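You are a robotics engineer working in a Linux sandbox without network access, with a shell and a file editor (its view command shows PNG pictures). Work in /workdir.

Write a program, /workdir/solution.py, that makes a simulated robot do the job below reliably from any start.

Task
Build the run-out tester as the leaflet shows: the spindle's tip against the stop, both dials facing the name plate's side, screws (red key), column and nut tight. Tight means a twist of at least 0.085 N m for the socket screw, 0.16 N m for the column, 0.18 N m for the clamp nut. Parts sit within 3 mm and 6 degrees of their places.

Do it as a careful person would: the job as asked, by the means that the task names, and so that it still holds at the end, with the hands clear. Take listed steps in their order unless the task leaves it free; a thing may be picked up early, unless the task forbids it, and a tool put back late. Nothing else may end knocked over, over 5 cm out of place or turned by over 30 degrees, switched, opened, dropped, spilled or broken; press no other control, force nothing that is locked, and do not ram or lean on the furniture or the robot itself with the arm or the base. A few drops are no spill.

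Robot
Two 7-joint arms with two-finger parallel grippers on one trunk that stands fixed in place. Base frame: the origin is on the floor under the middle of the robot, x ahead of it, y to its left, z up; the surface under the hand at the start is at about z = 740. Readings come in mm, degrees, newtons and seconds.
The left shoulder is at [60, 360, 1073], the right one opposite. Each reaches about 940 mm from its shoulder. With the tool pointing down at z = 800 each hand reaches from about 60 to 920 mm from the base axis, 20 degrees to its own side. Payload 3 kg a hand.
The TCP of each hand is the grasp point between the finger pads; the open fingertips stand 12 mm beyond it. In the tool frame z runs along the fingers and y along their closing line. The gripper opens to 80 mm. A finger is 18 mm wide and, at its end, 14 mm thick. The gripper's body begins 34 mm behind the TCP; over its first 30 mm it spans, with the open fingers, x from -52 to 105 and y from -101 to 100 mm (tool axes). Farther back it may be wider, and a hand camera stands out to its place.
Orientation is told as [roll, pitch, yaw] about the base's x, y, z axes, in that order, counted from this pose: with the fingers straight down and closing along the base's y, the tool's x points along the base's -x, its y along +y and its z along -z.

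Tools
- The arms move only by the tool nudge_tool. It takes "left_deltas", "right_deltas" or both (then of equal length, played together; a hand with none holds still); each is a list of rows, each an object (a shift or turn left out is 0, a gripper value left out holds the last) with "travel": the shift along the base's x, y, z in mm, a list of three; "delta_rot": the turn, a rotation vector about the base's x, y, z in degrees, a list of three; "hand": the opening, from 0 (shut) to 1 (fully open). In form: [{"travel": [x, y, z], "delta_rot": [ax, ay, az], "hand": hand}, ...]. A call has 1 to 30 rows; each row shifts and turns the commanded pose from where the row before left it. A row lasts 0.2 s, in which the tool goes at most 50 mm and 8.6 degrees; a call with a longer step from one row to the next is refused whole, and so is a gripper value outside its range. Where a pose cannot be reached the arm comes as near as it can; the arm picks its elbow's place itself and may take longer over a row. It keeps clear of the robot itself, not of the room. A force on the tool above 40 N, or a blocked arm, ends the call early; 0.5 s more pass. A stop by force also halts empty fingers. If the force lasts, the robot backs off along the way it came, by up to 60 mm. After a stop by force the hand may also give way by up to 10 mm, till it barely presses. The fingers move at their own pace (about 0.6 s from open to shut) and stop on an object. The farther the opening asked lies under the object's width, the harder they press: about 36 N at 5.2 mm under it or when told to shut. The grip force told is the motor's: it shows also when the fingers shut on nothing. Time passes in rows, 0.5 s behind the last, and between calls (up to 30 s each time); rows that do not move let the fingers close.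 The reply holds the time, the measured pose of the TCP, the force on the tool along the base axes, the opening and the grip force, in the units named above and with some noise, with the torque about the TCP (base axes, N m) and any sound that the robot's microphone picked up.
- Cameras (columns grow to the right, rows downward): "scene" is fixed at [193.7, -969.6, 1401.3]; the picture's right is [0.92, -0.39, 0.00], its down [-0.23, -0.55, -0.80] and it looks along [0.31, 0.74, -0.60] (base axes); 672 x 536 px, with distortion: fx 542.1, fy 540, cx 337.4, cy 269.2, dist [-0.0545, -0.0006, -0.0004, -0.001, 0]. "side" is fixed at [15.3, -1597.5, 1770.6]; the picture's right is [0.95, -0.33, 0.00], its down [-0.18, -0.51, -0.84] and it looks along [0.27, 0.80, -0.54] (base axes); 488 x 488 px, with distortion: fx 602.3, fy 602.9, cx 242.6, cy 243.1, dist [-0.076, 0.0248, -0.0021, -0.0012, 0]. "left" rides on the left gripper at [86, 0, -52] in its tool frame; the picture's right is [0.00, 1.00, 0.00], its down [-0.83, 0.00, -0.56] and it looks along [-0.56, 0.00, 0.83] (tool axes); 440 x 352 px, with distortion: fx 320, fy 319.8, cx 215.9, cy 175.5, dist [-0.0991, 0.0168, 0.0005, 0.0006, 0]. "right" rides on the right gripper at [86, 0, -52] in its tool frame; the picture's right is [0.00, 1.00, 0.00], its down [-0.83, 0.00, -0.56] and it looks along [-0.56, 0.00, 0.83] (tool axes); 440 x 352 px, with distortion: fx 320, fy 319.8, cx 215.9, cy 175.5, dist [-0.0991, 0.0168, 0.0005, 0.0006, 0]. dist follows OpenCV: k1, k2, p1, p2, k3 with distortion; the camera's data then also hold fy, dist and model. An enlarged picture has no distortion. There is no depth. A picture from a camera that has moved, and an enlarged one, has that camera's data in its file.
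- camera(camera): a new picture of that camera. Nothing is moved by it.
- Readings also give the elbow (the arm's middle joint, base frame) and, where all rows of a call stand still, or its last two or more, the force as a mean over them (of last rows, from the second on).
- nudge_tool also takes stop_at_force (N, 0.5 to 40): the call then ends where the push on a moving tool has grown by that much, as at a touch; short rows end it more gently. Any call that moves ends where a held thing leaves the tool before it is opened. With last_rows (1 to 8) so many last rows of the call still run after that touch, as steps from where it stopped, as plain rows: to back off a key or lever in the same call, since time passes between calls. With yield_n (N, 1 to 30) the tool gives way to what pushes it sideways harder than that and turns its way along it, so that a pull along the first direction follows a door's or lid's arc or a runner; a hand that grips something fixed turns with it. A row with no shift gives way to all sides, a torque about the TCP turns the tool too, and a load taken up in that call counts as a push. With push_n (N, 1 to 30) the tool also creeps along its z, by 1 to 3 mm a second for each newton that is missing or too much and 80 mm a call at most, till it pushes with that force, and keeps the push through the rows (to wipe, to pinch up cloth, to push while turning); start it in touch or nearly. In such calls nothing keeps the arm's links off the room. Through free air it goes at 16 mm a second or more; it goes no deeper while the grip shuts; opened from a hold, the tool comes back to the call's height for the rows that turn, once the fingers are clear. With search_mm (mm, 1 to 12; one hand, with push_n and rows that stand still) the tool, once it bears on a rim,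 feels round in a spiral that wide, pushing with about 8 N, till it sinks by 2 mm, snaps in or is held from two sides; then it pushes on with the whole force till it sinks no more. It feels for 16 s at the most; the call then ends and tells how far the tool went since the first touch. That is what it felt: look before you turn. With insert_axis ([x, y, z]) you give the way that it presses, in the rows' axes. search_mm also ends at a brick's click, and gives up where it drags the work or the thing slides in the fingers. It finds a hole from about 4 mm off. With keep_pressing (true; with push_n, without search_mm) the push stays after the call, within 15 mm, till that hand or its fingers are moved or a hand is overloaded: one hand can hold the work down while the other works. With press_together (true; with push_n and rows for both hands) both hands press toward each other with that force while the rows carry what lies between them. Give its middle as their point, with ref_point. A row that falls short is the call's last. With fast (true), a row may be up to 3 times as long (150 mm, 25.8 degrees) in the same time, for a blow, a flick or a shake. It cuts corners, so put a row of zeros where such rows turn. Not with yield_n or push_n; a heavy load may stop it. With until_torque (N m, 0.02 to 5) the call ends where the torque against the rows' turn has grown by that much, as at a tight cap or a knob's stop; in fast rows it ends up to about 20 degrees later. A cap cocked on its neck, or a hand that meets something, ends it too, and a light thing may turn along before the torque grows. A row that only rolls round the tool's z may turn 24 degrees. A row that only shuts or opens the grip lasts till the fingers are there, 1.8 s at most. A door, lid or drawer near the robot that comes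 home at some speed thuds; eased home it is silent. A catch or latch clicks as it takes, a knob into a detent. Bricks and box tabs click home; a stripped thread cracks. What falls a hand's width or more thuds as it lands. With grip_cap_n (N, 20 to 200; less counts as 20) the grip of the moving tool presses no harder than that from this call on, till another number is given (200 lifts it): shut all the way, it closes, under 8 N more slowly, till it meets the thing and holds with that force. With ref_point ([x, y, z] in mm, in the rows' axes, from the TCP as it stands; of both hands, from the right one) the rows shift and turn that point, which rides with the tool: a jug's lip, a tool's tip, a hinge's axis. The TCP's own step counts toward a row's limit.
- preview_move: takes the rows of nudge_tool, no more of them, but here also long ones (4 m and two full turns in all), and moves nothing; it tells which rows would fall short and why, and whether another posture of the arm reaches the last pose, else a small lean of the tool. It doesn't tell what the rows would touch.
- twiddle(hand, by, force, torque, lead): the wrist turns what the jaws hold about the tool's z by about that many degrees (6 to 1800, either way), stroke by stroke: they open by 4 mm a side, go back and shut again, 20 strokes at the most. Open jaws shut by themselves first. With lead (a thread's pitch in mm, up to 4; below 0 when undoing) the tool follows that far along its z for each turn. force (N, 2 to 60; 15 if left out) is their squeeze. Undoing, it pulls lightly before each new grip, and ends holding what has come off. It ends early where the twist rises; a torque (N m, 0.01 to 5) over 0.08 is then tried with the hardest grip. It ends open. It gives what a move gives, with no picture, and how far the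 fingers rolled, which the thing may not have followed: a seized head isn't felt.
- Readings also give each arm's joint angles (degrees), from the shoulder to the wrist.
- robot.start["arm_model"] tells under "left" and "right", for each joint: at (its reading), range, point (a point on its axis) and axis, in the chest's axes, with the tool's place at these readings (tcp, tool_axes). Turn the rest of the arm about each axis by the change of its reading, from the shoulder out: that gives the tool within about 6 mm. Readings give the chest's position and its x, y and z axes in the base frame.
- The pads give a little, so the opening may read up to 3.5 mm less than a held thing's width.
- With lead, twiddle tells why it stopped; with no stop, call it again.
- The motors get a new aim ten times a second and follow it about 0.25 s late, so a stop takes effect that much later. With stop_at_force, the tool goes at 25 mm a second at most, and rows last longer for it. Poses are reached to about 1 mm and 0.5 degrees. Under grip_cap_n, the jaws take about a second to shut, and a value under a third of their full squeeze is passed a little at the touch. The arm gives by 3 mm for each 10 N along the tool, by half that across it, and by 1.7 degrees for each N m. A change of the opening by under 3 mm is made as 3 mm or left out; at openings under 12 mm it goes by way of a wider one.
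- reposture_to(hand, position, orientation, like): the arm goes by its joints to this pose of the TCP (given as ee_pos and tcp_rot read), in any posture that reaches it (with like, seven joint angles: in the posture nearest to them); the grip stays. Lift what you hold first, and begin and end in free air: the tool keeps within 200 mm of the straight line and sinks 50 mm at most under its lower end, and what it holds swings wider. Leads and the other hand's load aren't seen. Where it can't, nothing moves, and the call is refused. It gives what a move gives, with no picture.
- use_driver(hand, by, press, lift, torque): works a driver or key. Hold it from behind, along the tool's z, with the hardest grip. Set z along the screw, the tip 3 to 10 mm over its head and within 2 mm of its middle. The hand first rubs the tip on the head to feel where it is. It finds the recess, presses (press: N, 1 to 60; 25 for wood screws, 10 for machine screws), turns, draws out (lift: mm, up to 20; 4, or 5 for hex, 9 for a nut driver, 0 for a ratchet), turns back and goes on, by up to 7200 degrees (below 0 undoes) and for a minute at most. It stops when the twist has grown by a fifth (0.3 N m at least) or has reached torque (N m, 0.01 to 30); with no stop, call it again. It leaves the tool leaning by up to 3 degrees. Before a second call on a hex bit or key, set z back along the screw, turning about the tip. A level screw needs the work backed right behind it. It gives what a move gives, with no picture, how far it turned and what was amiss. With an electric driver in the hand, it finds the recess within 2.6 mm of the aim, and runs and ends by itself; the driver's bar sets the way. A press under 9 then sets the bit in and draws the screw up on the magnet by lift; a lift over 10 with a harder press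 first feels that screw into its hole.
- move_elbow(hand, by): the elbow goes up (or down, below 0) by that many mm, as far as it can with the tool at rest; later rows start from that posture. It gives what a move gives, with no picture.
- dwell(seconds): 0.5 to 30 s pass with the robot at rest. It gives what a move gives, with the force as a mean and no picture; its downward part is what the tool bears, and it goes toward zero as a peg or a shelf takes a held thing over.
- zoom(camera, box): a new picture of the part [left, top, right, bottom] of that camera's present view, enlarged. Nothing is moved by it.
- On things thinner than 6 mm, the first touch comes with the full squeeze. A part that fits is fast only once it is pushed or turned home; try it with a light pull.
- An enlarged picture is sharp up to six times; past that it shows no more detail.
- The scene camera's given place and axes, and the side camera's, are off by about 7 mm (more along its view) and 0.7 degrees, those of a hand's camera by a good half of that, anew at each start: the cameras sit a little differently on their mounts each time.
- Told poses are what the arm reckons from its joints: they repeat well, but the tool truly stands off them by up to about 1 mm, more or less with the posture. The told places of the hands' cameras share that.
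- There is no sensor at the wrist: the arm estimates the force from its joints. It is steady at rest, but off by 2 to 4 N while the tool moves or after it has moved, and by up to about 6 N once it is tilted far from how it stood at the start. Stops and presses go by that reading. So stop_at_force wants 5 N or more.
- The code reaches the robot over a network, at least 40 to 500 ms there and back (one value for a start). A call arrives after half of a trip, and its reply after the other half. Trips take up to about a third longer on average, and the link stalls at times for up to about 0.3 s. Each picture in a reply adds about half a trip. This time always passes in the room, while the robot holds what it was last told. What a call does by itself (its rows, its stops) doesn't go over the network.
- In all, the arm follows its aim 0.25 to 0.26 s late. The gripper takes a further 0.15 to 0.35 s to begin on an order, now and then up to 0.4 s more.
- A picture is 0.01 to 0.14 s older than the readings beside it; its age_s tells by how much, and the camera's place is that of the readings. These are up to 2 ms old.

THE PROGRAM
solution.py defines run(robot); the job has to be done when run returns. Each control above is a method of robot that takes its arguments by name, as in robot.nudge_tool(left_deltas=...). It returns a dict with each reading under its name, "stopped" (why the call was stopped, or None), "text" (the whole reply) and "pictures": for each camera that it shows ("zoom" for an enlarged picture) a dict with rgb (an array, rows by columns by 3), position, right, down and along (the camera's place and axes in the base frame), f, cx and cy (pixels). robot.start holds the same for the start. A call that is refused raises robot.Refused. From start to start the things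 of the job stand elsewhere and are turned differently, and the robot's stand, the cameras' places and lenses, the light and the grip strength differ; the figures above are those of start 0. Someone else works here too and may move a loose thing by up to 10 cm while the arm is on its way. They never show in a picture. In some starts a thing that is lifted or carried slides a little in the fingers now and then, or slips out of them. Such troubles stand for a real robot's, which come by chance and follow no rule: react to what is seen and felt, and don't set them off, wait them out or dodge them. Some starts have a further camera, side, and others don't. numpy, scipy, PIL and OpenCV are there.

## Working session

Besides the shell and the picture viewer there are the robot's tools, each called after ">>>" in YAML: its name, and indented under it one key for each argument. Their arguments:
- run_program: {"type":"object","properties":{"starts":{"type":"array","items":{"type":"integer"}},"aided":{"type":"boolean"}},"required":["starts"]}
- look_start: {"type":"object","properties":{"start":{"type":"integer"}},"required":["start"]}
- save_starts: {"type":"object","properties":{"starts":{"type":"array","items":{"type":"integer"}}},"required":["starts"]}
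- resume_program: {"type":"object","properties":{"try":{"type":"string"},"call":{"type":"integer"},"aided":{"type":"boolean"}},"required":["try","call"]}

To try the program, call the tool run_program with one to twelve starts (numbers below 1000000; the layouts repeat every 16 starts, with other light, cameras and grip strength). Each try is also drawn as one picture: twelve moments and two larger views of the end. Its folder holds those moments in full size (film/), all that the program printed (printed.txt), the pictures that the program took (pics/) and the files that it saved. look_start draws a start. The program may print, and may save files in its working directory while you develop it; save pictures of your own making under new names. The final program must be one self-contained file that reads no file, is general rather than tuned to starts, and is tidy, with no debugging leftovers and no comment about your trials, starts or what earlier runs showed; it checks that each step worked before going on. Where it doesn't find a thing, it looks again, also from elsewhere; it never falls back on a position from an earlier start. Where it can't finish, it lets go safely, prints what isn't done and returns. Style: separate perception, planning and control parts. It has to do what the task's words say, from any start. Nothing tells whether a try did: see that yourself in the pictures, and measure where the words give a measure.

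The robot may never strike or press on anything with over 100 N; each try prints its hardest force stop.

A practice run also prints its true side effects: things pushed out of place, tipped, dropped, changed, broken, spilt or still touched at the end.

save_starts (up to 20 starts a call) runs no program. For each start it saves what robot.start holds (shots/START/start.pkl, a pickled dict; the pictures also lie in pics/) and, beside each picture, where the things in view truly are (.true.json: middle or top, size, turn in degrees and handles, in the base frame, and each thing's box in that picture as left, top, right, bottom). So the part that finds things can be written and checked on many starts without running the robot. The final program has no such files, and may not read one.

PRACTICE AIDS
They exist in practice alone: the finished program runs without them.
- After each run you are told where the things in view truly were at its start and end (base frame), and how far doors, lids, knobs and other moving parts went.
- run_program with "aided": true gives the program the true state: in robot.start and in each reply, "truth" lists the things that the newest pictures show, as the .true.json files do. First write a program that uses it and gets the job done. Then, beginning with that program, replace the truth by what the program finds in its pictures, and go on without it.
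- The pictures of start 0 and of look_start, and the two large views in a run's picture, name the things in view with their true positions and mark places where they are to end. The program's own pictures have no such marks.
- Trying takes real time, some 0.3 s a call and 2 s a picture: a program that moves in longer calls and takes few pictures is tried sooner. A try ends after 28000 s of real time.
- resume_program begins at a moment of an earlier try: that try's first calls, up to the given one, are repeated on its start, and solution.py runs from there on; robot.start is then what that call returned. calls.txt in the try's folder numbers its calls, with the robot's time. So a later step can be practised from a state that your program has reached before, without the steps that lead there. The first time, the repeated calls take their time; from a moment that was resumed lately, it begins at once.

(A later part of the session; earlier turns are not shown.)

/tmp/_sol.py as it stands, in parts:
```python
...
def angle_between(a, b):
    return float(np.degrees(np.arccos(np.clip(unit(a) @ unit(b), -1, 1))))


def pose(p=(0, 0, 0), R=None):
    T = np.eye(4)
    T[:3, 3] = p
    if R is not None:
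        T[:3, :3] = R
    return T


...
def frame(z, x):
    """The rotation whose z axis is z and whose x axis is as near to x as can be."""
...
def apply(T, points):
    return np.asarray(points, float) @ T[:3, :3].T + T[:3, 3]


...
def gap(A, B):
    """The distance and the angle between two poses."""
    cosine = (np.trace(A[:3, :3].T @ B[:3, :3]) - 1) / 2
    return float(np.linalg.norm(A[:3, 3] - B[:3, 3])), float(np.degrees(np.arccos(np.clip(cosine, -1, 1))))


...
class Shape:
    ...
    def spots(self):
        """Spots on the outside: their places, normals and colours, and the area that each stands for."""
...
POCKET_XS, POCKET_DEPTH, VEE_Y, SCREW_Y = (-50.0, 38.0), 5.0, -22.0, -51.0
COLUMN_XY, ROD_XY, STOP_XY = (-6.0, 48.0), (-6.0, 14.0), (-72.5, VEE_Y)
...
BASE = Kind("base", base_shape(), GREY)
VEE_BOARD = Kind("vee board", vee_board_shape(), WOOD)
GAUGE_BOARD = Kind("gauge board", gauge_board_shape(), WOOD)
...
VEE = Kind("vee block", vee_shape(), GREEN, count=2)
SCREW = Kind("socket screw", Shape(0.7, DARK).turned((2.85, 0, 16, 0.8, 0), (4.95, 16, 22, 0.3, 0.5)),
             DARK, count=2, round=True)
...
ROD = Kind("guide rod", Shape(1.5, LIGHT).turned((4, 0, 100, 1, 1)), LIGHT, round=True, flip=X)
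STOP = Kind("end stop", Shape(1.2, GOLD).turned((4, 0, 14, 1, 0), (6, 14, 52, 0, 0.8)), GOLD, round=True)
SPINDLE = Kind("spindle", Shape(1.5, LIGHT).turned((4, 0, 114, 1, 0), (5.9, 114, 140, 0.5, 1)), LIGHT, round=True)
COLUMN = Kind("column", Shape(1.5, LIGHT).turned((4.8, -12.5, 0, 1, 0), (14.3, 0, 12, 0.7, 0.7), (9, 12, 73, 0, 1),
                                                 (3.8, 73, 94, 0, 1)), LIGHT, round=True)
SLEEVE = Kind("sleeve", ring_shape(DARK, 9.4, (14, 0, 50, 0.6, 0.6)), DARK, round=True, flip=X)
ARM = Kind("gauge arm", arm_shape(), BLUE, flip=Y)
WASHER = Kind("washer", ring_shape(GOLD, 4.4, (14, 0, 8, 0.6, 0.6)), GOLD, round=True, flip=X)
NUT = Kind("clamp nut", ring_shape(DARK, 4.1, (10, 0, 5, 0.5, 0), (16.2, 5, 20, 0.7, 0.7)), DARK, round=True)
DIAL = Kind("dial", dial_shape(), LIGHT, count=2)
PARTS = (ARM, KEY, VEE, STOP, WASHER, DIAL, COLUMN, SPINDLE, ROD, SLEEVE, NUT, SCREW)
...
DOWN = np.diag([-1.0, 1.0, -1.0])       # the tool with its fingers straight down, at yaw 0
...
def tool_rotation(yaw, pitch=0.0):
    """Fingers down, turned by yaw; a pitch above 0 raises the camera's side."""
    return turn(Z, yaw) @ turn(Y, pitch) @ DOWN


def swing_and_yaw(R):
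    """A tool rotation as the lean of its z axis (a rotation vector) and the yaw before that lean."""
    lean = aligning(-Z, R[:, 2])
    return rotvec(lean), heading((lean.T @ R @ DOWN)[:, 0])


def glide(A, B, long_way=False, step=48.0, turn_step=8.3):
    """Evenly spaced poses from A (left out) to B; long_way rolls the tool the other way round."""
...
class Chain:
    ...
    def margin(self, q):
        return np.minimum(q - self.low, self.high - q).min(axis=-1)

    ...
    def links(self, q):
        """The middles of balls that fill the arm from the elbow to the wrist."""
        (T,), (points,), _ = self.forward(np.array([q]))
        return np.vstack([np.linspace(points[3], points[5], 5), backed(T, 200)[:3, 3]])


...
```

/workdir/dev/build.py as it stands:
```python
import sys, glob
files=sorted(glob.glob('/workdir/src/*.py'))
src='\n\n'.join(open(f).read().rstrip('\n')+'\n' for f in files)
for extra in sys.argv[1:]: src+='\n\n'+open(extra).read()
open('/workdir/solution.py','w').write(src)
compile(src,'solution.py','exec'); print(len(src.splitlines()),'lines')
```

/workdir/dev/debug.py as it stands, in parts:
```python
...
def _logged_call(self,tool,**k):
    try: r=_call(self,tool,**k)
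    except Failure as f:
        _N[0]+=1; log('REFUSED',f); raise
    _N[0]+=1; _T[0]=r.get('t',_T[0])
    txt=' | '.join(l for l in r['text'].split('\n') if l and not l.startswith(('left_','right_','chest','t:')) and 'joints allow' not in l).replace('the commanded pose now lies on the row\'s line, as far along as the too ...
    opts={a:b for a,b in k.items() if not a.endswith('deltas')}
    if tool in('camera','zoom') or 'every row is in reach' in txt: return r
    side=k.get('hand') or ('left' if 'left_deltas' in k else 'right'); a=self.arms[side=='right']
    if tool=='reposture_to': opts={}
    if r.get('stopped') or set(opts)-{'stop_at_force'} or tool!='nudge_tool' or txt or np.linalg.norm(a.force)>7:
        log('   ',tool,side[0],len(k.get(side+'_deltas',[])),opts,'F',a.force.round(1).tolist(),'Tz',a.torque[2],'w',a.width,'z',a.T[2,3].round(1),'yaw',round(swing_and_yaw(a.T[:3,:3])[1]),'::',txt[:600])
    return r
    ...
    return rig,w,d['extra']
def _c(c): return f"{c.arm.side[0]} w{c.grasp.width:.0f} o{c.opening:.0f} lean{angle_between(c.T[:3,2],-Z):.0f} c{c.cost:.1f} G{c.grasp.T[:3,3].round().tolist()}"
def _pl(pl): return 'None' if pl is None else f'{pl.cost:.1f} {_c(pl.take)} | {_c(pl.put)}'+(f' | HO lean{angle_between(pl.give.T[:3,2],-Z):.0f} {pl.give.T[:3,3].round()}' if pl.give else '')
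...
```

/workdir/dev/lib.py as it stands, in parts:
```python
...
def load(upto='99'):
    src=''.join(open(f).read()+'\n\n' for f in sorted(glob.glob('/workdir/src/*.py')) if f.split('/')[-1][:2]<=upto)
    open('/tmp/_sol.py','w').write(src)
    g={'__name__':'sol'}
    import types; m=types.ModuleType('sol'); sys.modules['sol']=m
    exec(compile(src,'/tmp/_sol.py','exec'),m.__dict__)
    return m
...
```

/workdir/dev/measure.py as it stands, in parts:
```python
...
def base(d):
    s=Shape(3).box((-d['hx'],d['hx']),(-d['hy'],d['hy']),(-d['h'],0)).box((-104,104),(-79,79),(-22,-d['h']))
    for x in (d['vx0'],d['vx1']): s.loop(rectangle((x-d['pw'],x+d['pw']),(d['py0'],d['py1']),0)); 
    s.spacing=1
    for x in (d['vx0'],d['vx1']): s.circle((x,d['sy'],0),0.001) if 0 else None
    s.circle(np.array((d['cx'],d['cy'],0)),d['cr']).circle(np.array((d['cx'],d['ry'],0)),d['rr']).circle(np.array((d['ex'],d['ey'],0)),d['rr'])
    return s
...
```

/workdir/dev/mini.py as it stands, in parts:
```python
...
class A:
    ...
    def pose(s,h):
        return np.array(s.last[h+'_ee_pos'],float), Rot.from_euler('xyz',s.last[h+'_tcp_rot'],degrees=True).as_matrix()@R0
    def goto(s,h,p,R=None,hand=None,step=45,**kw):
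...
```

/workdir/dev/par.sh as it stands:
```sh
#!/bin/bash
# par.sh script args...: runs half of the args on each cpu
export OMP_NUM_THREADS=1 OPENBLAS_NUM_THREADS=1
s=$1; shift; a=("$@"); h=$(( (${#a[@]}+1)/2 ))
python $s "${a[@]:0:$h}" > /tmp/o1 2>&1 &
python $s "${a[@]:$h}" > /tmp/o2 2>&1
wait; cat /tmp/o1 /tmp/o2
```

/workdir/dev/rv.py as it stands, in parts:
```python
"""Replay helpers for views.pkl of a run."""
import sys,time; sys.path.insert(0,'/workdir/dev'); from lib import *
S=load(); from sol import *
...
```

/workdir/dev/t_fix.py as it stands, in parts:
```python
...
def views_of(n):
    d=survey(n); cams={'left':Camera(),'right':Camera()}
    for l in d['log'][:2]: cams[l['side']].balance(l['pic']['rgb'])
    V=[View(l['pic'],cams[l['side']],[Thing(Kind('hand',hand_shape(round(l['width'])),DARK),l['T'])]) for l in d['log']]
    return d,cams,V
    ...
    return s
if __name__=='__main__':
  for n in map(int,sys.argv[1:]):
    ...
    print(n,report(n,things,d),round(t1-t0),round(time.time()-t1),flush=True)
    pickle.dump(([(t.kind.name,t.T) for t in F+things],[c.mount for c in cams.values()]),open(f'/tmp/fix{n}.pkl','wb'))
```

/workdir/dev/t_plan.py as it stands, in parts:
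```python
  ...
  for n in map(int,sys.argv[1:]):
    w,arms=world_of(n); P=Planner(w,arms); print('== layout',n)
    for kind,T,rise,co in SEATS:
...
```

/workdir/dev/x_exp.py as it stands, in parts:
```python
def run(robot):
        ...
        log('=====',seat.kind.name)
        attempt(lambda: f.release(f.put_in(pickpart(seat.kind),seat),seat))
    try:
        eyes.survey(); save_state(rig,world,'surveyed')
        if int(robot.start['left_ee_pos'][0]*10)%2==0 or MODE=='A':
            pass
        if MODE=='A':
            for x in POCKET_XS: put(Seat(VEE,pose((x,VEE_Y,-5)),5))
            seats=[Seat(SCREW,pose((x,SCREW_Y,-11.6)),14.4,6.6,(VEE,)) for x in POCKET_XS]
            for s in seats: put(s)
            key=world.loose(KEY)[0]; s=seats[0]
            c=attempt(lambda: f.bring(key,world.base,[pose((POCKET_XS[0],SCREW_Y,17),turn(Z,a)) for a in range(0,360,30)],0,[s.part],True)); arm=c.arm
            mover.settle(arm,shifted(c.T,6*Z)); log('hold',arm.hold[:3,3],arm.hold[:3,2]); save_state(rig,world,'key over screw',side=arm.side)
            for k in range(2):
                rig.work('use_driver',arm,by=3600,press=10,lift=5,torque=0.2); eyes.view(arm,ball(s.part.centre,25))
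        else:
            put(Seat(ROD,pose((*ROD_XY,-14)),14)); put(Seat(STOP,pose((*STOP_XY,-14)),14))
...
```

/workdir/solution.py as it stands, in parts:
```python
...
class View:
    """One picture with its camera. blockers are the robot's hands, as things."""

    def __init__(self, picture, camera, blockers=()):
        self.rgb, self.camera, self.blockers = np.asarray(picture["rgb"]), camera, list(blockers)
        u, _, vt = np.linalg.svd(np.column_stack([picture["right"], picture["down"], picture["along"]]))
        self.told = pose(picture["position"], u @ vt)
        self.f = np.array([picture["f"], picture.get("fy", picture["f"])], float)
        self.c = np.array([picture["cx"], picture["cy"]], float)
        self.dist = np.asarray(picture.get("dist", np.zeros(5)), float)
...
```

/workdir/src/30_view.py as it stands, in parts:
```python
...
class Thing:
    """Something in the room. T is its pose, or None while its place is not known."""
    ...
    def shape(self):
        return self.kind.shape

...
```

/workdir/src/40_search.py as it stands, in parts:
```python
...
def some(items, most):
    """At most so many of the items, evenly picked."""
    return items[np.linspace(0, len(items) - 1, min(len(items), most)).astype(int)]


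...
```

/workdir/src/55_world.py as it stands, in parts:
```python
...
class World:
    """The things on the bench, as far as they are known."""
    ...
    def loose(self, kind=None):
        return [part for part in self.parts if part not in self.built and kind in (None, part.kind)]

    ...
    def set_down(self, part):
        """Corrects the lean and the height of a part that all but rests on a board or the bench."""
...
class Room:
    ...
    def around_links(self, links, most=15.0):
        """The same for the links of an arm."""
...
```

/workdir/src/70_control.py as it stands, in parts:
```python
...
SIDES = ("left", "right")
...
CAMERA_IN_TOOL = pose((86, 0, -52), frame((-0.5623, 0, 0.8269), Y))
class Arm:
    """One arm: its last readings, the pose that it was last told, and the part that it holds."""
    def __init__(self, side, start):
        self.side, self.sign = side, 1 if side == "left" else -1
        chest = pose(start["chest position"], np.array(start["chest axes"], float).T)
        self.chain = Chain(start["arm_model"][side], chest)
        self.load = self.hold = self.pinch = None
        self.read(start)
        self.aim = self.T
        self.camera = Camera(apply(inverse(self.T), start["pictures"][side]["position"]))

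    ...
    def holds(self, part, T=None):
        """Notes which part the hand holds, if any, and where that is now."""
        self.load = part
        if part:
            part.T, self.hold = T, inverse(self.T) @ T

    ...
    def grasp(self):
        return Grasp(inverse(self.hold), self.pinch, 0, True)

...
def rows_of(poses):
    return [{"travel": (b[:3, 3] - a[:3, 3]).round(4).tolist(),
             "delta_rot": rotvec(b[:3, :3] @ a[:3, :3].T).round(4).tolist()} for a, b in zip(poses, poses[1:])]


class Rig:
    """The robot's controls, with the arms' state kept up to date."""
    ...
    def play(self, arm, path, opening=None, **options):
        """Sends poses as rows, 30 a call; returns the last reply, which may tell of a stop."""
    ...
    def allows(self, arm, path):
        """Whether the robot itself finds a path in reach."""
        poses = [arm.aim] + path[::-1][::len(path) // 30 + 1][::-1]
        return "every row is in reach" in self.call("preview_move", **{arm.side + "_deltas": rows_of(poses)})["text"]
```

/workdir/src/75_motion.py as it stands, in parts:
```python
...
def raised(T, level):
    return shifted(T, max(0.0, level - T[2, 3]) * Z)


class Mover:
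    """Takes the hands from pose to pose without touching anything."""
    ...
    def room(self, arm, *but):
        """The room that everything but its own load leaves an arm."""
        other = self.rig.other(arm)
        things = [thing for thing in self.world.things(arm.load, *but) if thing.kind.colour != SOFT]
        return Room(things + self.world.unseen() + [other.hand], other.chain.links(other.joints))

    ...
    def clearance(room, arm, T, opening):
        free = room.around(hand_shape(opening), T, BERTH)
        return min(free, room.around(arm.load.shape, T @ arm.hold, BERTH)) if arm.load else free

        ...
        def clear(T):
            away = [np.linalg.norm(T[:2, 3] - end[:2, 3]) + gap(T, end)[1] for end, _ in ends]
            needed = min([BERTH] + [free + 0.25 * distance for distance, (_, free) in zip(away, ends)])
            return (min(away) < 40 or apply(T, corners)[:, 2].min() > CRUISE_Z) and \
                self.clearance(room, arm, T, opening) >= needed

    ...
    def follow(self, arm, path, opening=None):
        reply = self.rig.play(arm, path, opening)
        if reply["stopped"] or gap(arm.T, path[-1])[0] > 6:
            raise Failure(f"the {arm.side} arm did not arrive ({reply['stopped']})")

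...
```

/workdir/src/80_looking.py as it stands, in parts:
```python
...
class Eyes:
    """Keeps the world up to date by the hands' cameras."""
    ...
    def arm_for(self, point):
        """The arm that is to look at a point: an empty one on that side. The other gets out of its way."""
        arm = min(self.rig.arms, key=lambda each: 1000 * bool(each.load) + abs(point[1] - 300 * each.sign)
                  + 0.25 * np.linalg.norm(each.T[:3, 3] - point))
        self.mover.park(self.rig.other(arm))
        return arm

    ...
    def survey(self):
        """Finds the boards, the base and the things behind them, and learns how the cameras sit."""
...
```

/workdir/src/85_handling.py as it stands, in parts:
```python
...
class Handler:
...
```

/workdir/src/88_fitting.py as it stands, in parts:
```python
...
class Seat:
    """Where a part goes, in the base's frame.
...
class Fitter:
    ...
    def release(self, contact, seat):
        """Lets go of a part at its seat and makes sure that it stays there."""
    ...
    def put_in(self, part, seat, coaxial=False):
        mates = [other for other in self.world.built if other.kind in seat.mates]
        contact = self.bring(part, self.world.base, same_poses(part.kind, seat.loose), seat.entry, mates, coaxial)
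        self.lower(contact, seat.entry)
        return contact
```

```bash
cd /workdir && cat > dev/dry.py <<'EOF'
"""Dry robot: kinematics only; perception is taken as right."""
import sys,time,types,os,traceback; sys.path.insert(0,'/workdir/dev'); from lib import *
S=load(); import sol; from sol import *
KINDS={k.name:k for k in PARTS+(BASE,VEE_BOARD,GAUGE_BOARD)}
VERB=int(os.environ.get('V',0))
class Dry:
    class Refused(Exception): pass
    def __init__(s,n):
        s.start=dict(survey(n)['start']); 
        if 'pictures' not in s.start or 'left' not in s.start['pictures']: s.start['pictures']={}
        s.arms=None; s.t=0; s.calls=0; s.pics=0; s.repost=0; s.bad=[]
        for side in SIDES:
            T=pose(s.start[side+'_ee_pos'],DOWN); s.start['pictures'][side]=dict(position=apply(T,CAMERA_IN_TOOL[:3,3]))
        s.a={side:Arm(side,s.start) for side in SIDES}; s.meet=None
    def reply(s,stopped=None,text=''):
        r=dict(stopped=stopped,text=text,t=s.t); s.calls+=1
        for side,a in s.a.items():
            r.update({side+'_ee_pos':a.T[:3,3],side+'_tcp_rot':Rotation.from_matrix(a.T[:3,:3]@DOWN).as_euler('xyz',degrees=True),side+'_joint angles':a.joints,side+'_contact_force':[0,0,0],side+'_wrist_torque':[0,0,0],side+'_grip_width':a.width,side+'_mean force':[0,0,0]})
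        return r
    def nudge_tool(s,ref_point=None,**k):
        side='left' if 'left_deltas' in k else 'right'; a=s.a[side]
        assert len(k[side+'_deltas'])<=30
        for row in k[side+'_deltas']:
            rv=np.array(row.get('delta_rot',[0,0,0.])); assert np.linalg.norm(row.get('travel',0))<=50.001 and (np.linalg.norm(rv)<=8.6 or np.linalg.norm(np.cross(rv,a.T[:3,2]))<.3 and np.linalg.norm(rv)<=24),row
            a.T=pose(a.T[:3,3]+row.get('travel',0),Rotation.from_rotvec(rv,degrees=True).as_matrix()@a.T[:3,:3]); s.t+=.2
            (a.joints,),(left,)=a.chain.follow(a.joints[None],a.T,5)
            if left>3: s.bad.append(f'short {left:.0f}')
            if 'hand' in row: a.width=80*row['hand'] or s.meet or 0.
        s.t+=.8; return s.reply()
    def preview_move(s,**k): s.calls+=1; return dict(text='every row is in reach')
    def reposture_to(s,hand,position,orientation,like):
        a=s.a[hand]; a.T=pose(position,Rotation.from_euler('xyz',orientation,degrees=True).as_matrix()@DOWN); a.joints=a.chain.follow(np.array([like]),a.T,8)[0][0]; s.t+=6; s.repost+=1; return s.reply()
def world_of(n):
    th,mo=pickle.load(open(f'/tmp/fix{n}.pkl','rb')); th=[Thing(KINDS[k],T) for k,T in th]
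    w=World(); w.base=th[0]; w.boards=th[1:3]; w.parts=th[3:]
    for p in w.parts:
        if p.T is not None: w.set_down(p)
    return w
def _view(s,arm,points=None): s.rig.robot.pics+=1; return types.SimpleNamespace(eye=apply(arm.T,CAMERA_IN_TOOL[:3,3]))
def _confirm(s,part,point=None):
    arm=s.arm_for(part.centre); s.views_of(arm,apply(part.T,some(part.shape.spots[0],40)),210+.4*part.shape.radius,2,but=(part,)); return True
Eyes.view=_view; Eyes.confirm=_confirm; Eyes.sight=lambda s,a,p:None; Eyes.in_hand=lambda s,a,v=None:None; Eyes.refit=lambda s,f,v:None
Eyes.offset=lambda s,t,v,p:0
def _fa(s,a,p,T): p.T=T; return True
Eyes.finds_at=_fa
_ci=Handler.close_in
def ci(s,part,c,T): s.rig.robot.meet=c.grasp.width; return _ci(s,part,c,T)
Handler.close_in=ci
def d(c): return f"{c.arm.side[0]} w{c.grasp.width:.0f} o{c.opening:.0f} lean{angle_between(c.T[:3,2],-Z):.0f} c{c.cost:.1f}"
def pl(p): return 'None' if p is None else f"{p.cost:.1f} {d(p.take)} | {d(p.put)}"+(f" HO lean{angle_between(p.give.T[:3,2],-Z):.0f}" if p.give else '')
NOTES=[]
def wrap(cls,name,after):
    f=getattr(cls,name)
    def g(s,*a,**k):
        t=time.time(); r=f(s,*a,**k); after(r,time.time()-t,*a); return r
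    setattr(cls,name,g)
wrap(Planner,'plan',lambda r,t,part,*a: (VERB or r is None or r.cost>float(os.environ.get('C',6))) and NOTES.append(f'plan {part.kind.name} tilt{angle_between(part.T[:3,2],Z):.0f} {t:.0f}s '+pl(r)))
wrap(Planner,'aside',lambda r,t,part,*a: NOTES.append(f'aside {part.kind.name} {t:.0f}s '+pl(r)+(' rough' if r and r.take.grasp.rough else '')))
wrap(Planner,'pass_on',lambda r,t,*a: NOTES.append('pass_on '+pl(r)))
SEATS=[Seat(VEE,pose((x,VEE_Y,-5)),5) for x in POCKET_XS]+[Seat(SCREW,pose((x,SCREW_Y,-11.6)),9.4,6.6) for x in POCKET_XS]+[
 Seat(ROD,pose((*ROD_XY,-14)),14),Seat(STOP,pose((*STOP_XY,-14)),14),Seat(SPINDLE,pose((-64,VEE_Y,27.66),frame(X,Z)),6),
 Seat(COLUMN,pose((*COLUMN_XY,0)),0,12.5),Seat(SLEEVE,pose((*COLUMN_XY,12)),82),Seat(ARM,pose((*COLUMN_XY,62)),32),Seat(WASHER,pose((*COLUMN_XY,74)),20),Seat(NUT,pose((*COLUMN_XY,82)),0,12),
 Seat(DIAL,pose((-29,VEE_Y,100)),42),Seat(DIAL,pose((17,VEE_Y,100)),42)]
def setup(n):
    robot=Dry(n); rig=Rig(robot); w=world_of(n); mover=Mover(rig,w); eyes=Eyes(rig,w,mover); h=Handler(rig,w,mover,eyes); return robot,rig,w,mover,eyes,h,Fitter(rig,w,mover,eyes,h)
if __name__=='__main__':
  for n in map(int,sys.argv[1:]):
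    robot,rig,w,mover,eyes,h,f=setup(n); t0=time.time(); print('== layout',n,flush=True)
    for seat in SEATS:
        ps=[p for p in w.loose(seat.kind) if p.T is not None]
        if not ps: print('  missing',seat.kind.name); continue
        part=ps[0]
        for k in range(3):
            try: f.release(f.put_in(part,seat,seat.kind in (COLUMN,NUT)),seat); break
            except Failure as e: NOTES.append(f'FAIL {seat.kind.name}: {e} @'+'>'.join(x.name for x in traceback.extract_tb(e.__traceback__)[2:] if x.name not in ('g','ci')))
        else:
            for a in rig.arms: a.holds(None)
            w.built.append(part)
        part.T=w.base.T@seat.T
        for x in NOTES+robot.bad[:1]: print('  ',x,flush=True)
        NOTES.clear(); robot.bad.clear()
    print(f'   sim {robot.t:.0f}s calls {robot.calls} pics {robot.pics} repost {robot.repost} cpu {time.time()-t0:.0f}',flush=True)
EOF
sed -i 's/Camera(),/Camera(np.array([86,0,-52.])),/; s/Camera()}/Camera(np.array([86,0,-52.]))}/; s/blockers/hands/' dev/t_fix.py; sed -i 's/,14.4,6.6/,9.4,6.6/' dev/x_exp.py; timeout 560 dev/par.sh dev/dry.py 0 1 2 3
```

```text
== layout 0
   plan socket screw tilt82 6s 7.8 l w6 o18 lean8 c0.6 | r w10 o22 lean0 c0.0 HO lean52
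   FAIL gauge arm: no clear way was found @bring>fetch>pick>travel
   FAIL gauge arm: no clear way was found @bring>fetch>pick>travel
   FAIL gauge arm: no clear way was found @bring>fetch>pick>travel
   FAIL washer: a place cannot be looked at @bring>fetch>uncover>locate>_confirm>views_of>go_and_see
   FAIL washer: a place cannot be looked at @bring>fetch>uncover>locate>_confirm>views_of>go_and_see
   FAIL washer: a place cannot be looked at @bring>fetch>uncover>locate>_confirm>views_of>go_and_see
   FAIL clamp nut: no clear way was found @bring>fetch>pick>travel
   FAIL clamp nut: no clear way was found @bring>fetch>pick>travel
   FAIL clamp nut: no clear way was found @bring>fetch>pick>travel
   plan dial tilt91 2s 7.1 r w8 o20 lean12 c0.6 | l w18 o30 lean0 c0.0 HO lean52
   sim 511s calls 293 pics 56 repost 1 cpu 49
== layout 1
   FAIL vee block: no clear way was found @bring>fetch>pick>travel
   FAIL vee block: no clear way was found @bring>fetch>pick>travel
   FAIL vee block: no clear way was found @bring>fetch>pick>travel
   FAIL vee block: no clear way was found @bring>fetch>pick>travel
   FAIL vee block: no clear way was found @bring>fetch>pick>travel
   FAIL vee block: no clear way was found @bring>fetch>pick>travel
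   plan socket screw tilt82 5s 10.9 l w10 o22 lean22 c3.2 | l w10 o22 lean60 c6.6
   aside socket screw 2s 5.6 l w10 o22 lean7 c2.1 | l w10 o22 lean8 c1.5
   FAIL socket screw: no clear way was found @bring>fetch>uncover><genexpr>>lay_aside>lay_down>travel
   pass_on None
   FAIL socket screw: no clear way was found @bring>fetch>put_down>lay_down>travel
   pass_on None
   FAIL socket screw: no clear way was found @bring>fetch>put_down>lay_down>travel
   plan column tilt95 11s None
   aside column 3s 2.5 r w18 o30 lean5 c0.5 | r w18 o30 lean11 c1.1
   FAIL column: no clear way was found @bring>fetch>uncover><genexpr>>lay_aside>lay_down>travel
   pass_on None
   FAIL column: no clear way was found @bring>fetch>put_down>lay_down>travel
   pass_on None
   FAIL column: no clear way was found @bring>fetch>put_down>lay_down>travel
   FAIL gauge arm: no clear way was found @bring>fetch>pick>travel
   sim 528s calls 290 pics 58 repost 5 cpu 66
== layout 2
   plan vee block tilt90 3s 6.7 l w53 o65 lean15 c0.1 | r w14 o26 lean0 c0.0 HO lean58
   plan socket screw tilt75 14s 10.4 l w6 o10 lean0 c2.7 | r w10 o22 lean15 c0.5 HO lean52
   aside socket screw 4s 3.1 l w10 o22 lean0 c0.0 | l w10 o22 lean8 c1.1
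   plan socket screw tilt82 2s None
   aside socket screw 3s 3.8 l w10 o22 lean7 c1.3 | l w10 o22 lean7 c1.4
   plan socket screw tilt82 3s 9.2 l w10 o22 lean22 c0.8 | l w10 o22 lean60 c6.7
   plan socket screw tilt88 3s None
   aside socket screw 5s None
   aside gauge arm 7s 2.3 r w32 o44 lean4 c1.7 | r w32 o44 lean0 c0.2
   FAIL socket screw: no clear way was found @bring>fetch>uncover><genexpr>>lay_aside>pick>travel
   plan socket screw tilt88 2s None
   aside socket screw 4s None
   aside gauge arm 6s 2.3 r w32 o44 lean4 c1.7 | r w32 o44 lean0 c0.2
   FAIL socket screw: no clear way was found @bring>fetch>uncover><genexpr>>lay_aside>pick>travel
   plan socket screw tilt88 2s None
   aside socket screw 4s None
   aside gauge arm 5s 2.3 r w32 o44 lean4 c1.7 | r w32 o44 lean0 c0.2
   FAIL socket screw: no clear way was found @bring>fetch>uncover><genexpr>>lay_aside>pick>travel
   plan column tilt104 8s 6.2 r w29 o41 lean1 c0.0 | l w18 o30 lean0 c0.0 HO lean58
   sim 605s calls 357 pics 62 repost 5 cpu 96
== layout 3
   FAIL vee block: no clear way was found @bring>travel
   FAIL vee block: no clear way was found @bring>travel
   FAIL vee block: no clear way was found @bring>travel
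   plan socket screw tilt82 4s 7.3 l w6 o18 lean8 c0.1 | r w10 o22 lean0 c0.0 HO lean52
   plan socket screw tilt78 4s None
   aside socket screw 5s 6.4 l w20 o32 lean20 c1.1 | l w20 o32 lean28 c0.7 rough
   plan socket screw tilt82 2s 9.1 l w10 o22 lean22 c0.8 | l w10 o22 lean60 c6.6
   FAIL gauge arm: no clear way was found @bring>fetch>pick>travel
   FAIL gauge arm: no clear way was found @bring>fetch>pick>travel
   FAIL gauge arm: no clear way was found @bring>fetch>pick>travel
   FAIL clamp nut: no clear way was found @bring>fetch>pick>travel
   FAIL clamp nut: no clear way was found @bring>travel
   FAIL clamp nut: no clear way was found @bring>travel
   FAIL dial: a place cannot be looked at @bring>fetch>uncover>locate>_confirm>views_of>go_and_see
   FAIL dial: a place cannot be looked at @bring>fetch>uncover>locate>_confirm>views_of>go_and_see
   FAIL dial: a place cannot be looked at @bring>fetch>uncover>locate>_confirm>views_of>go_and_see
   FAIL dial: a place cannot be looked at @bring>fetch>uncover>locate>_confirm>views_of>go_and_see
   FAIL dial: a place cannot be looked at @bring>fetch>uncover>locate>_confirm>views_of>go_and_see
   FAIL dial: a place cannot be looked at @bring>fetch>uncover>locate>_confirm>views_of>go_and_see
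   sim 502s calls 284 pics 50 repost 4 cpu 73
```

```bash
cd /workdir && cat > dev/whynot.py <<'EOF'
import sys; sys.path.insert(0,'/workdir/dev'); from dry import *
_tr=Mover.travel; cnt=[0]
def tr(s,arm,goal,opening=None,then=(),like=None):
    try: return _tr(s,arm,goal,opening,then,like)
    except Failure as e:
        key=tuple(goal[:3,3].round())
        if key in seen or len(seen)>5: raise
        seen.add(key); room=s.room(arm); op=max(arm.width,opening or 0)
        f=lambda T: f"{T[:3,3].round().tolist()} yaw{swing_and_yaw(T[:3,:3])[1]:.0f} lean{angle_between(T[:3,2],-Z):.0f} free{s.clearance(room,arm,T,op):.1f}"
        print('TRAVEL',e,arm.side,arm.load and arm.load.kind.name,'from',f(arm.aim),arm.joints.round().tolist(),'\n    to',f(goal),None if like is None else like.round().tolist())
        out=[]
        for level in (None,865,900,970,1040):
            stops=[arm.aim,goal] if level is None else [arm.aim,raised(arm.aim,level),raised(goal,level),goal]
            for lw in (False,True):
                legs=[(a,b,lw and i==len(stops)//2-1) for i,(a,b) in enumerate(zip(stops,stops[1:]))]
                fr=[round(min(s.clearance(room,arm,T,op) for T in glide(*l,step=16))) for l in legs]
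                q=arm.joints; st='ok'
                for i,l in enumerate(legs+[(goal,e_,False) for e_ in then]):
                    for T in glide(*l):
                        (q,),(lo,)=arm.chain.follow(q[None],T)
                        if st=='ok' and (lo>1.5 or arm.chain.margin(q)<2): st=f'leg{i} j{np.minimum(q-arm.chain.low,arm.chain.high-q).argmin()+1} lo{lo:.0f}'
                        if st=='ok' and room.around_links(arm.chain.links(q))<=0: st=f'leg{i} links'
                out.append(f'{level}{"L" if lw else ""} {fr} {st}')
        print('    '+'; '.join(out)); raise
Mover.travel=tr
for n in map(int,sys.argv[1:]):
    seen=set(); robot,rig,w,mover,eyes,h,f=setup(n); print('== layout',n,flush=True)
    for seat in SEATS:
        ps=[p for p in w.loose(seat.kind) if p.T is not None]
        if not ps: continue
        part=ps[0]
        try: f.release(f.put_in(part,seat,seat.kind in (COLUMN,NUT)),seat)
        except Failure as e:
            for a in rig.arms: a.holds(None)
            w.built.append(part)
        part.T=w.base.T@seat.T
EOF
timeout 560 dev/par.sh dev/whynot.py 0 1 3 2; python -c "
import pickle;d=pickle.load(open('shots/0/start.pkl','rb'));print(d['arm_model']['left']['range'])"
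```

```text
== layout 0
TRAVEL no clear way was found right None from [394.0, -314.0, 966.0] yaw-150 lean0 free14.0 [30.0, -31.0, -25.0, 164.0, -17.0, 46.0, -189.0] 
    to [324.0, -349.0, 812.0] yaw-89 lean15 free14.0 [-6.0, 10.0, -1.0, 166.0, -85.0, 15.0, -194.0]
    None [14] leg0 j7 lo0; NoneL [14] leg0 j4 lo0; 865 [14, 14, 14] leg1 j7 lo0; 865L [14, 14, 14] leg1 j4 lo0; 900 [14, 14, 14] leg1 j7 lo0; 900L [14, 14, 14] leg1 j4 lo0; 970 [14, 14, 14] leg1 j7 lo0; 970L [14, 14, 14] leg1 j4 lo0; 1040 [14, 14, 14] leg1 j7 lo0; 1040L [14, 14, 14] leg2 j4 lo0
TRAVEL no clear way was found right None from [294.0, -569.0, 943.0] yaw90 lean0 free14.0 [-20.0, -32.0, -26.0, 169.0, -20.0, 43.0, -117.0] 
    to [295.0, -496.0, 816.0] yaw75 lean0 free14.0 [-27.0, 13.0, 13.0, 169.0, 62.0, -3.0, -151.0]
    None [14] leg0 j4 lo0; NoneL [14] leg0 j7 lo0; 865 [14, 14, 14] leg1 j4 lo0; 865L [14, 14, 14] leg1 j7 lo0; 900 [14, 14, 14] leg1 j4 lo0; 900L [14, 14, 14] leg1 j7 lo0; 970 [14, 14, 14] leg1 j4 lo1; 970L [14, 14, 14] leg1 j7 lo1; 1040 [14, 14, 14] leg2 j4 lo19; 1040L [14, 14, 14] leg1 j7 lo0
== layout 1
TRAVEL no clear way was found left None from [286.0, 536.0, 952.0] yaw-120 lean0 free14.0 [-10.0, -44.0, -35.0, 172.0, -31.0, 50.0, -136.0] 
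    to [247.0, 474.0, 817.0] yaw-72 lean0 free14.0 [-40.0, 14.0, -11.0, 165.0, -117.0, -3.0, -6.0]
    None [14] leg0 j4 lo12; NoneL [14] leg0 j4 lo0; 865 [14, 14, 14] leg1 j4 lo8; 865L [14, 14, 14] leg1 j4 lo0; 900 [14, 14, 14] leg1 j4 lo4; 900L [14, 14, 14] leg1 j4 lo0; 970 [14, 14, 14] leg1 j4 lo0; 970L [14, 14, 14] leg1 j7 lo1; 1040 [14, 14, 14] leg1 j4 lo0; 1040L [14, 14, 14] leg1 j7 lo0
TRAVEL no clear way was found left None from [342.0, 364.0, 952.0] yaw180 lean0 free14.0 [50.0, -64.0, -60.0, 169.0, -56.0, 70.0, -140.0] 
    to [267.0, 360.0, 817.0] yaw111 lean0 free14.0 [16.0, 13.0, 5.0, 166.0, 122.0, -1.0, 10.0]
    None [11] leg0 j4 lo0; NoneL [5] leg0 j4 lo0; 865 [14, 14, 14] leg1 j4 lo0; 865L [14, 14, 14] leg1 j4 lo0; 900 [14, 14, 14] leg1 j4 lo0; 900L [14, 14, 14] leg1 j4 lo0; 970 [14, 14, 14] leg1 j4 lo0; 970L [14, 14, 14] leg1 j4 lo0; 1040 [14, 14, 14] leg2 j4 lo11; 1040L [14, 14, 14] leg1 j4 lo0
TRAVEL no clear way was found left socket screw from [378.0, 386.0, 785.0] yaw-143 lean7 free12.7 [26.0, 15.0, -40.0, 166.0, -55.0, -8.0, -100.0] 
    to [351.0, 402.0, 794.0] yaw-83 lean8 free14.0 [-27.0, 16.0, 6.0, 160.0, -94.0, 8.0, -10.0]
    None [14] leg0 j4 lo0; NoneL [-21] leg0 j7 lo10; 865 [13, 14, 14] leg0 j4 lo0; 865L [13, 14, 14] leg0 j4 lo0; 900 [13, 14, 14] leg0 j4 lo0; 900L [13, 14, 14] leg0 j4 lo0; 970 [13, 14, 14] leg0 j4 lo0; 970L [13, 14, 14] leg0 j4 lo0; 1040 [13, 14, 14] leg0 j4 lo0; 1040L [13, 14, 14] leg0 j4 lo0
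TRAVEL no clear way was found right column from [319.0, 406.0, 1030.0] yaw144 lean11 free-31.4 [78.0, 54.0, -12.0, 44.0, 2.0, 75.0, -72.0] 
    to [319.0, 406.0, 797.0] yaw144 lean11 free14.0 [78.0, 72.0, -10.0, 50.0, 2.0, 51.0, -70.0]
    None [-24] leg0 links; NoneL [-32] leg0 links; 865 [-31, -24, 14] leg0 links; 865L [-31, -33, 14] leg0 links; 900 [-31, -25, 14] leg0 links; 900L [-31, -33, 14] leg0 links; 970 [-31, -24, 4] leg0 links; 970L [-31, -33, 4] leg0 links; 1040 [-33, -33, -31] leg0 links; 1040L [-33, -35, -31] leg0 links
TRAVEL no clear way was found right None from [368.0, -137.0, 907.0] yaw-150 lean0 free14.0 [87.0, -18.0, -55.0, 158.0, -26.0, 35.0, -156.0] 
    to [330.0, -170.0, 812.0] yaw-98 lean15 free14.0 [20.0, 14.0, 11.0, 158.0, -40.0, 22.0, -191.0]
    None [14] leg0 j7 lo8; NoneL [14] leg0 j7 lo0; 865 [14, 14, 14] leg2 j7 lo12; 865L [14, 14, 14] leg1 j7 lo1; 900 [14, 14, 14] leg2 j7 lo11; 900L [14, 14, 14] leg1 j7 lo0; 970 [14, 14, 14] leg2 j7 lo13; 970L [14, 14, 14] leg1 j7 lo0; 1040 [14, 14, 14] leg2 j7 lo13; 1040L [14, 14, 14] leg1 j7 lo0
== layout 3
TRAVEL no clear way was found right vee block from [288.0, 238.0, 797.0] yaw163 lean15 free13.7 [53.0, 41.0, 20.0, 104.0, -43.0, 44.0, -62.0] 
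    to [406.0, -2.0, 799.0] yaw-92 lean15 free10.0 [58.0, 25.0, -7.0, 136.0, 63.0, 13.0, 83.0]
    None [-20] ok; NoneL [-21] ok; 865 [14, -7, 10] ok; 865L [14, -7, 10] ok; 900 [14, 3, 10] leg1 j7 lo0; 900L [14, 4, 10] ok; 970 [14, 14, 10] leg1 j7 lo18; 970L [14, 14, 10] leg1 j7 lo4; 1040 [14, 14, 10] leg1 j7 lo11; 1040L [14, 14, 10] leg1 j7 lo7
TRAVEL no clear way was found right None from [385.0, -283.0, 907.0] yaw180 lean0 free14.0 [7.0, -19.0, 8.0, 167.0, 5.0, 31.0, -170.0] 
    to [345.0, -305.0, 813.0] yaw95 lean0 free14.0 [-6.0, 14.0, 1.0, 166.0, -65.0, 0.0, -36.0]
    None [14] leg0 j4 lo0; NoneL [14] leg0 j7 lo0; 865 [14, 14, 14] leg1 j4 lo0; 865L [14, 14, 14] leg1 j7 lo2; 900 [14, 14, 14] leg1 j4 lo0; 900L [14, 14, 14] leg1 j7 lo2; 970 [14, 14, 14] leg2 j4 lo0; 970L [14, 14, 14] leg1 j7 lo1; 1040 [14, 14, 14] leg2 j4 lo0; 1040L [14, 14, 14] leg1 j7 lo1
TRAVEL no clear way was found right None from [366.0, -471.0, 889.0] yaw180 lean0 free14.0 [31.0, -28.0, -62.0, 167.0, -45.0, 37.0, -169.0] 
    to [330.0, -470.0, 810.0] yaw120 lean0 free14.0 [-20.0, 14.0, 9.0, 168.0, 46.0, -3.0, -176.0]
    None [14] leg0 j4 lo0; NoneL [14] leg0 j7 lo1; 865 [14, 14, 14] leg1 j4 lo0; 865L [14, 14, 14] leg1 j7 lo1; 900 [14, 14, 14] leg1 j4 lo0; 900L [14, 14, 14] leg1 j7 lo1; 970 [14, 14, 14] leg2 j4 lo0; 970L [14, 14, 14] leg1 j7 lo1; 1040 [14, 14, 14] leg2 j4 lo0; 1040L [14, 14, 14] leg1 j7 lo0
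== layout 2
TRAVEL no clear way was found right None from [400.0, -500.0, 1080.0] yaw-100 lean0 free14.0 [7.0, -36.0, -26.0, 148.0, -17.0, 66.0, 93.0] 
    to [325.0, -212.0, 816.0] yaw90 lean4 free14.0 [50.0, 12.0, -11.0, 166.0, 40.0, 7.0, -90.0]
    None [14] leg0 j7 lo0; NoneL [14] leg1 j4 lo17; 865 [14, 14, 14] leg1 j7 lo0; 865L [14, 14, 14] leg3 j4 lo23; 900 [14, 14, 14] leg1 j7 lo0; 900L [14, 14, 14] leg3 j4 lo28; 970 [14, 14, 14] leg1 j7 lo0; 970L [14, 14, 14] leg3 j4 lo43; 1040 [14, 14, 14] leg1 j7 lo0; 1040L [14, 14, 14] leg3 j4 lo44
[[-164.0, 164.0], [-99.0, 99.0], [-164.0, 164.0], [6.0, 174.0], [-164.0, 164.0], [-33.0, 179.0], [-209.0, 119.0]]
```

```bash
cd /workdir && cat > dev/x_near.py <<'EOF'
def run(robot):
    rig,world=Rig(robot),World(); arm=rig.arms[0]; data=[]
    def go(T,tag):
        path=glide(arm.aim,T); q0=arm.joints.copy(); q=q0
        for P in path: (q,),(lo,)=arm.chain.follow(q[None],P)
        pv=rig.robot.preview_move(left_deltas=rows_of([arm.aim]+path[:30]))['text']; t0=_T[0]
        rig.play(arm,path); data.append((q0,path,arm.joints.copy(),arm.T.copy()))
        print(tag,T[:3,3].round(),'err',np.round(gap(T,arm.T),1),'real',arm.joints.round().astype(int).tolist(),'mine',q.round().astype(int).tolist(),f'lo{lo:.0f} dt{_T[0]-t0-.2*len(path):.1f}',pv[:110].replace('left hand','') if 'every row' not in pv else 'OK',flush=True)
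    for x,y,yaw in ((340,360,0),(310,360,-60),(280,400,0),(250,360,60),(250,470,0),(260,250,0),(230,330,-40)):
        R=tool_rotation(yaw)
        go(pose((470,360,950),R),'hub '); go(pose((x,y,950),R),'over'); go(pose((x,y,860),R),'mid '); go(pose((x,y,775),R),'down'); go(pose((x,y,900),R),'up  ')
    go(pose((470,360,950),R),'hub ')
    for p in ((300,650,1150),(150,800,1150),(350,700,1250)): go(pose(p,tool_rotation(40)),'park')
    pickle.dump(data,open('near.pkl','wb'))
EOF
python dev/build.py dev/debug.py dev/x_near.py
```

```text
2554 lines
```

>>> run_program:
  starts: [7]

```text
start 7: the program ran to its end; ended at 68 s after 78 calls; force stops 0; side effects: none; picture: runs/012_start7/film.png
truly, at the start (base frame, mm): tester base middle [579.0, 47.0, 751.0], turned -95.0 degrees; vee block middle [465.0, 305.0, 767.0], turned 2.0 degrees; vee block middle [530.0, 408.0, 767.0], turned -58.0 degrees; end stop middle [639.0, 333.0, 782.0], turned -93.0 degrees; guide rod middle [636.0, 273.0, 800.0], turned -93.0 degrees; test spindle middle [725.0, 354.0, 770.0], turned 43.0 degrees; height sleeve middle [456.0, -370.0, 775.0], turned -82.0 degrees; gauge arm middle [524.0, -193.0, 766.0], turned 178.0 degrees; thrust washer middle [657.0, -258.0, 754.0], turned 22.0 degrees; dial indicator middle [500.0, -321.0, 759.0], turned 31.0 degrees; dial indicator middle [532.0, -370.0, 759.0], turned -39.0 degrees; socket screw middle [588.0, 428.0, 754.0], turned -165.0 degrees; column middle [688.0, -348.0, 761.0], turned 155.0 degrees; clamp nut middle [591.0, -334.0, 760.0], turned 111.0 degrees; red tee key middle [521.0, 279.0, 806.0], turned -93.0 degrees; vee board middle [616.0, 360.0, 770.0], turned -93.0 degrees
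truly, at the end (base frame, mm): tester base middle [579.0, 47.0, 751.0], turned -95.0 degrees; vee block middle [465.0, 305.0, 767.0], turned 2.0 degrees; vee block middle [530.0, 408.0, 767.0], turned -58.0 degrees; end stop middle [639.0, 333.0, 782.0], turned -93.0 degrees; guide rod middle [636.0, 273.0, 800.0], turned -93.0 degrees; test spindle middle [725.0, 354.0, 770.0], turned 43.0 degrees; height sleeve middle [456.0, -370.0, 775.0], turned -82.0 degrees; gauge arm middle [524.0, -193.0, 766.0], turned 178.0 degrees; thrust washer middle [657.0, -258.0, 754.0], turned 22.0 degrees; dial indicator middle [500.0, -321.0, 759.0], turned 31.0 degrees; dial indicator middle [532.0, -370.0, 759.0], turned -39.0 degrees; socket screw middle [588.0, 428.0, 754.0], turned -165.0 degrees; column middle [688.0, -348.0, 761.0], turned 155.0 degrees; clamp nut middle [591.0, -334.0, 760.0], turned 111.0 degrees; gauge board middle [614.0, -251.0, 768.0], turned -92.0 degrees
 -53] lo0 dt0.9 OK
over [260. 250. 950.] err [18.2  0.3] real [-31, -99, 68, 174, 69, 101, -25] mine [-24, -98, 66, 174, 67, 99, -20] lo18 dt0.9  would fall short: row 5 (row 5: joint 2, 4 at its end (1 is at the shoulder); short by 19.0 mm and 0
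mid  [260. 250. 860.] err [89.   0.2] real [-31, -98, 69, 174, 70, 101, -25] mine [-17, -99, 96, 174, 96, 99, -17] lo58 dt0.7  would fall short: row 1, 2 (row 1: joint 2, 4 at its end (1 is at the shoulder); short by 42.0 mm an
down [260. 250. 775.] err [169.7   0.7] real [-31, -99, 70, 174, 71, 101, -25] mine [-19, -93, 120, 174, 120, 91, -16] lo25 dt0.4  would fall short: row 1, 2, 3, 4 (row 1: joint 2, 4 at its end (1 is at the shoulder); short by 40.0
up   [260. 250. 900.] err [44.6  0.6] real [-31, -99, 71, 174, 71, 101, -25] mine [-20, -99, 82, 174, 82, 99, -19] lo47 dt0.9  would fall short: row 1 (row 1: joint 2, 4 at its end (1 is at the shoulder); short by 45.0 mm and 1
hub  [470. 360. 950.] err [0.8 0.4] real [-81, -66, 78, 146, 67, 76, -87] mine [-87, -93, 76, 145, 81, 100, -93] lo0 dt0.9 OK
over [230. 330. 950.] err [68.1  0.4] real [-51, -98, 68, 174, 69, 101, -86] mine [-19, -99, 55, 174, 54, 97, -65] lo117 dt1.0  would fall short: row 5, 6 (row 5: joint 2, 4 at its end (1 is at the shoulder); short by 27.0 mm an
mid  [230. 330. 860.] err [112.4   0.5] real [-51, -98, 68, 174, 69, 101, -86] mine [2, -98, 101, 174, 98, 100, -55] lo213 dt0.6  would fall short: row 1, 2, 3 (row 1: joint 2, 4 at its end (1 is at the shoulder); short by 36.0 mm
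down [230. 330. 775.] err [185.5   0.5] real [-51, -98, 69, 174, 69, 101, -85] mine [-32, -56, 120, 174, 120, 60, -76] lo128 dt0.3  would fall short: row 1, 2, 3, 4 (row 1: joint 2, 4 at its end (1 is at the shoulder); short by 45.0
up   [230. 330. 900.] err [82.3  0.5] real [-51, -98, 69, 174, 70, 101, -85] mine [-7, -99, 77, 174, 74, 97, -60] lo178 dt0.7  would fall short: row 1, 2 (row 1: joint 2, 4 at its end (1 is at the shoulder); short by 41.0 mm an
hub  [470. 360. 950.] err [0.6 0.6] real [-83, -73, 78, 146, 70, 83, -89] mine [-88, -95, 76, 145, 82, 102, -93] lo0 dt0.9 OK
park [ 300.  650. 1150.] err [0.7 0.5] real [-126, -65, 50, 135, 44, 97, -53] mine [-126, -65, 50, 135, 44, 96, -53] lo0 dt1.1 OK
park [ 150.  800. 1150.] err [1.2 0.6] real [-145, -37, 53, 126, 29, 80, -64] mine [-151, -43, 56, 126, 35, 83, -68] lo0 dt0.9 OK
park [ 350.  700. 1250.] err [1.  0.4] real [-133, -48, 53, 110, 37, 101, -43] mine [-133, -48, 53, 110, 37, 101, -43] lo0 dt1.7 OK
```

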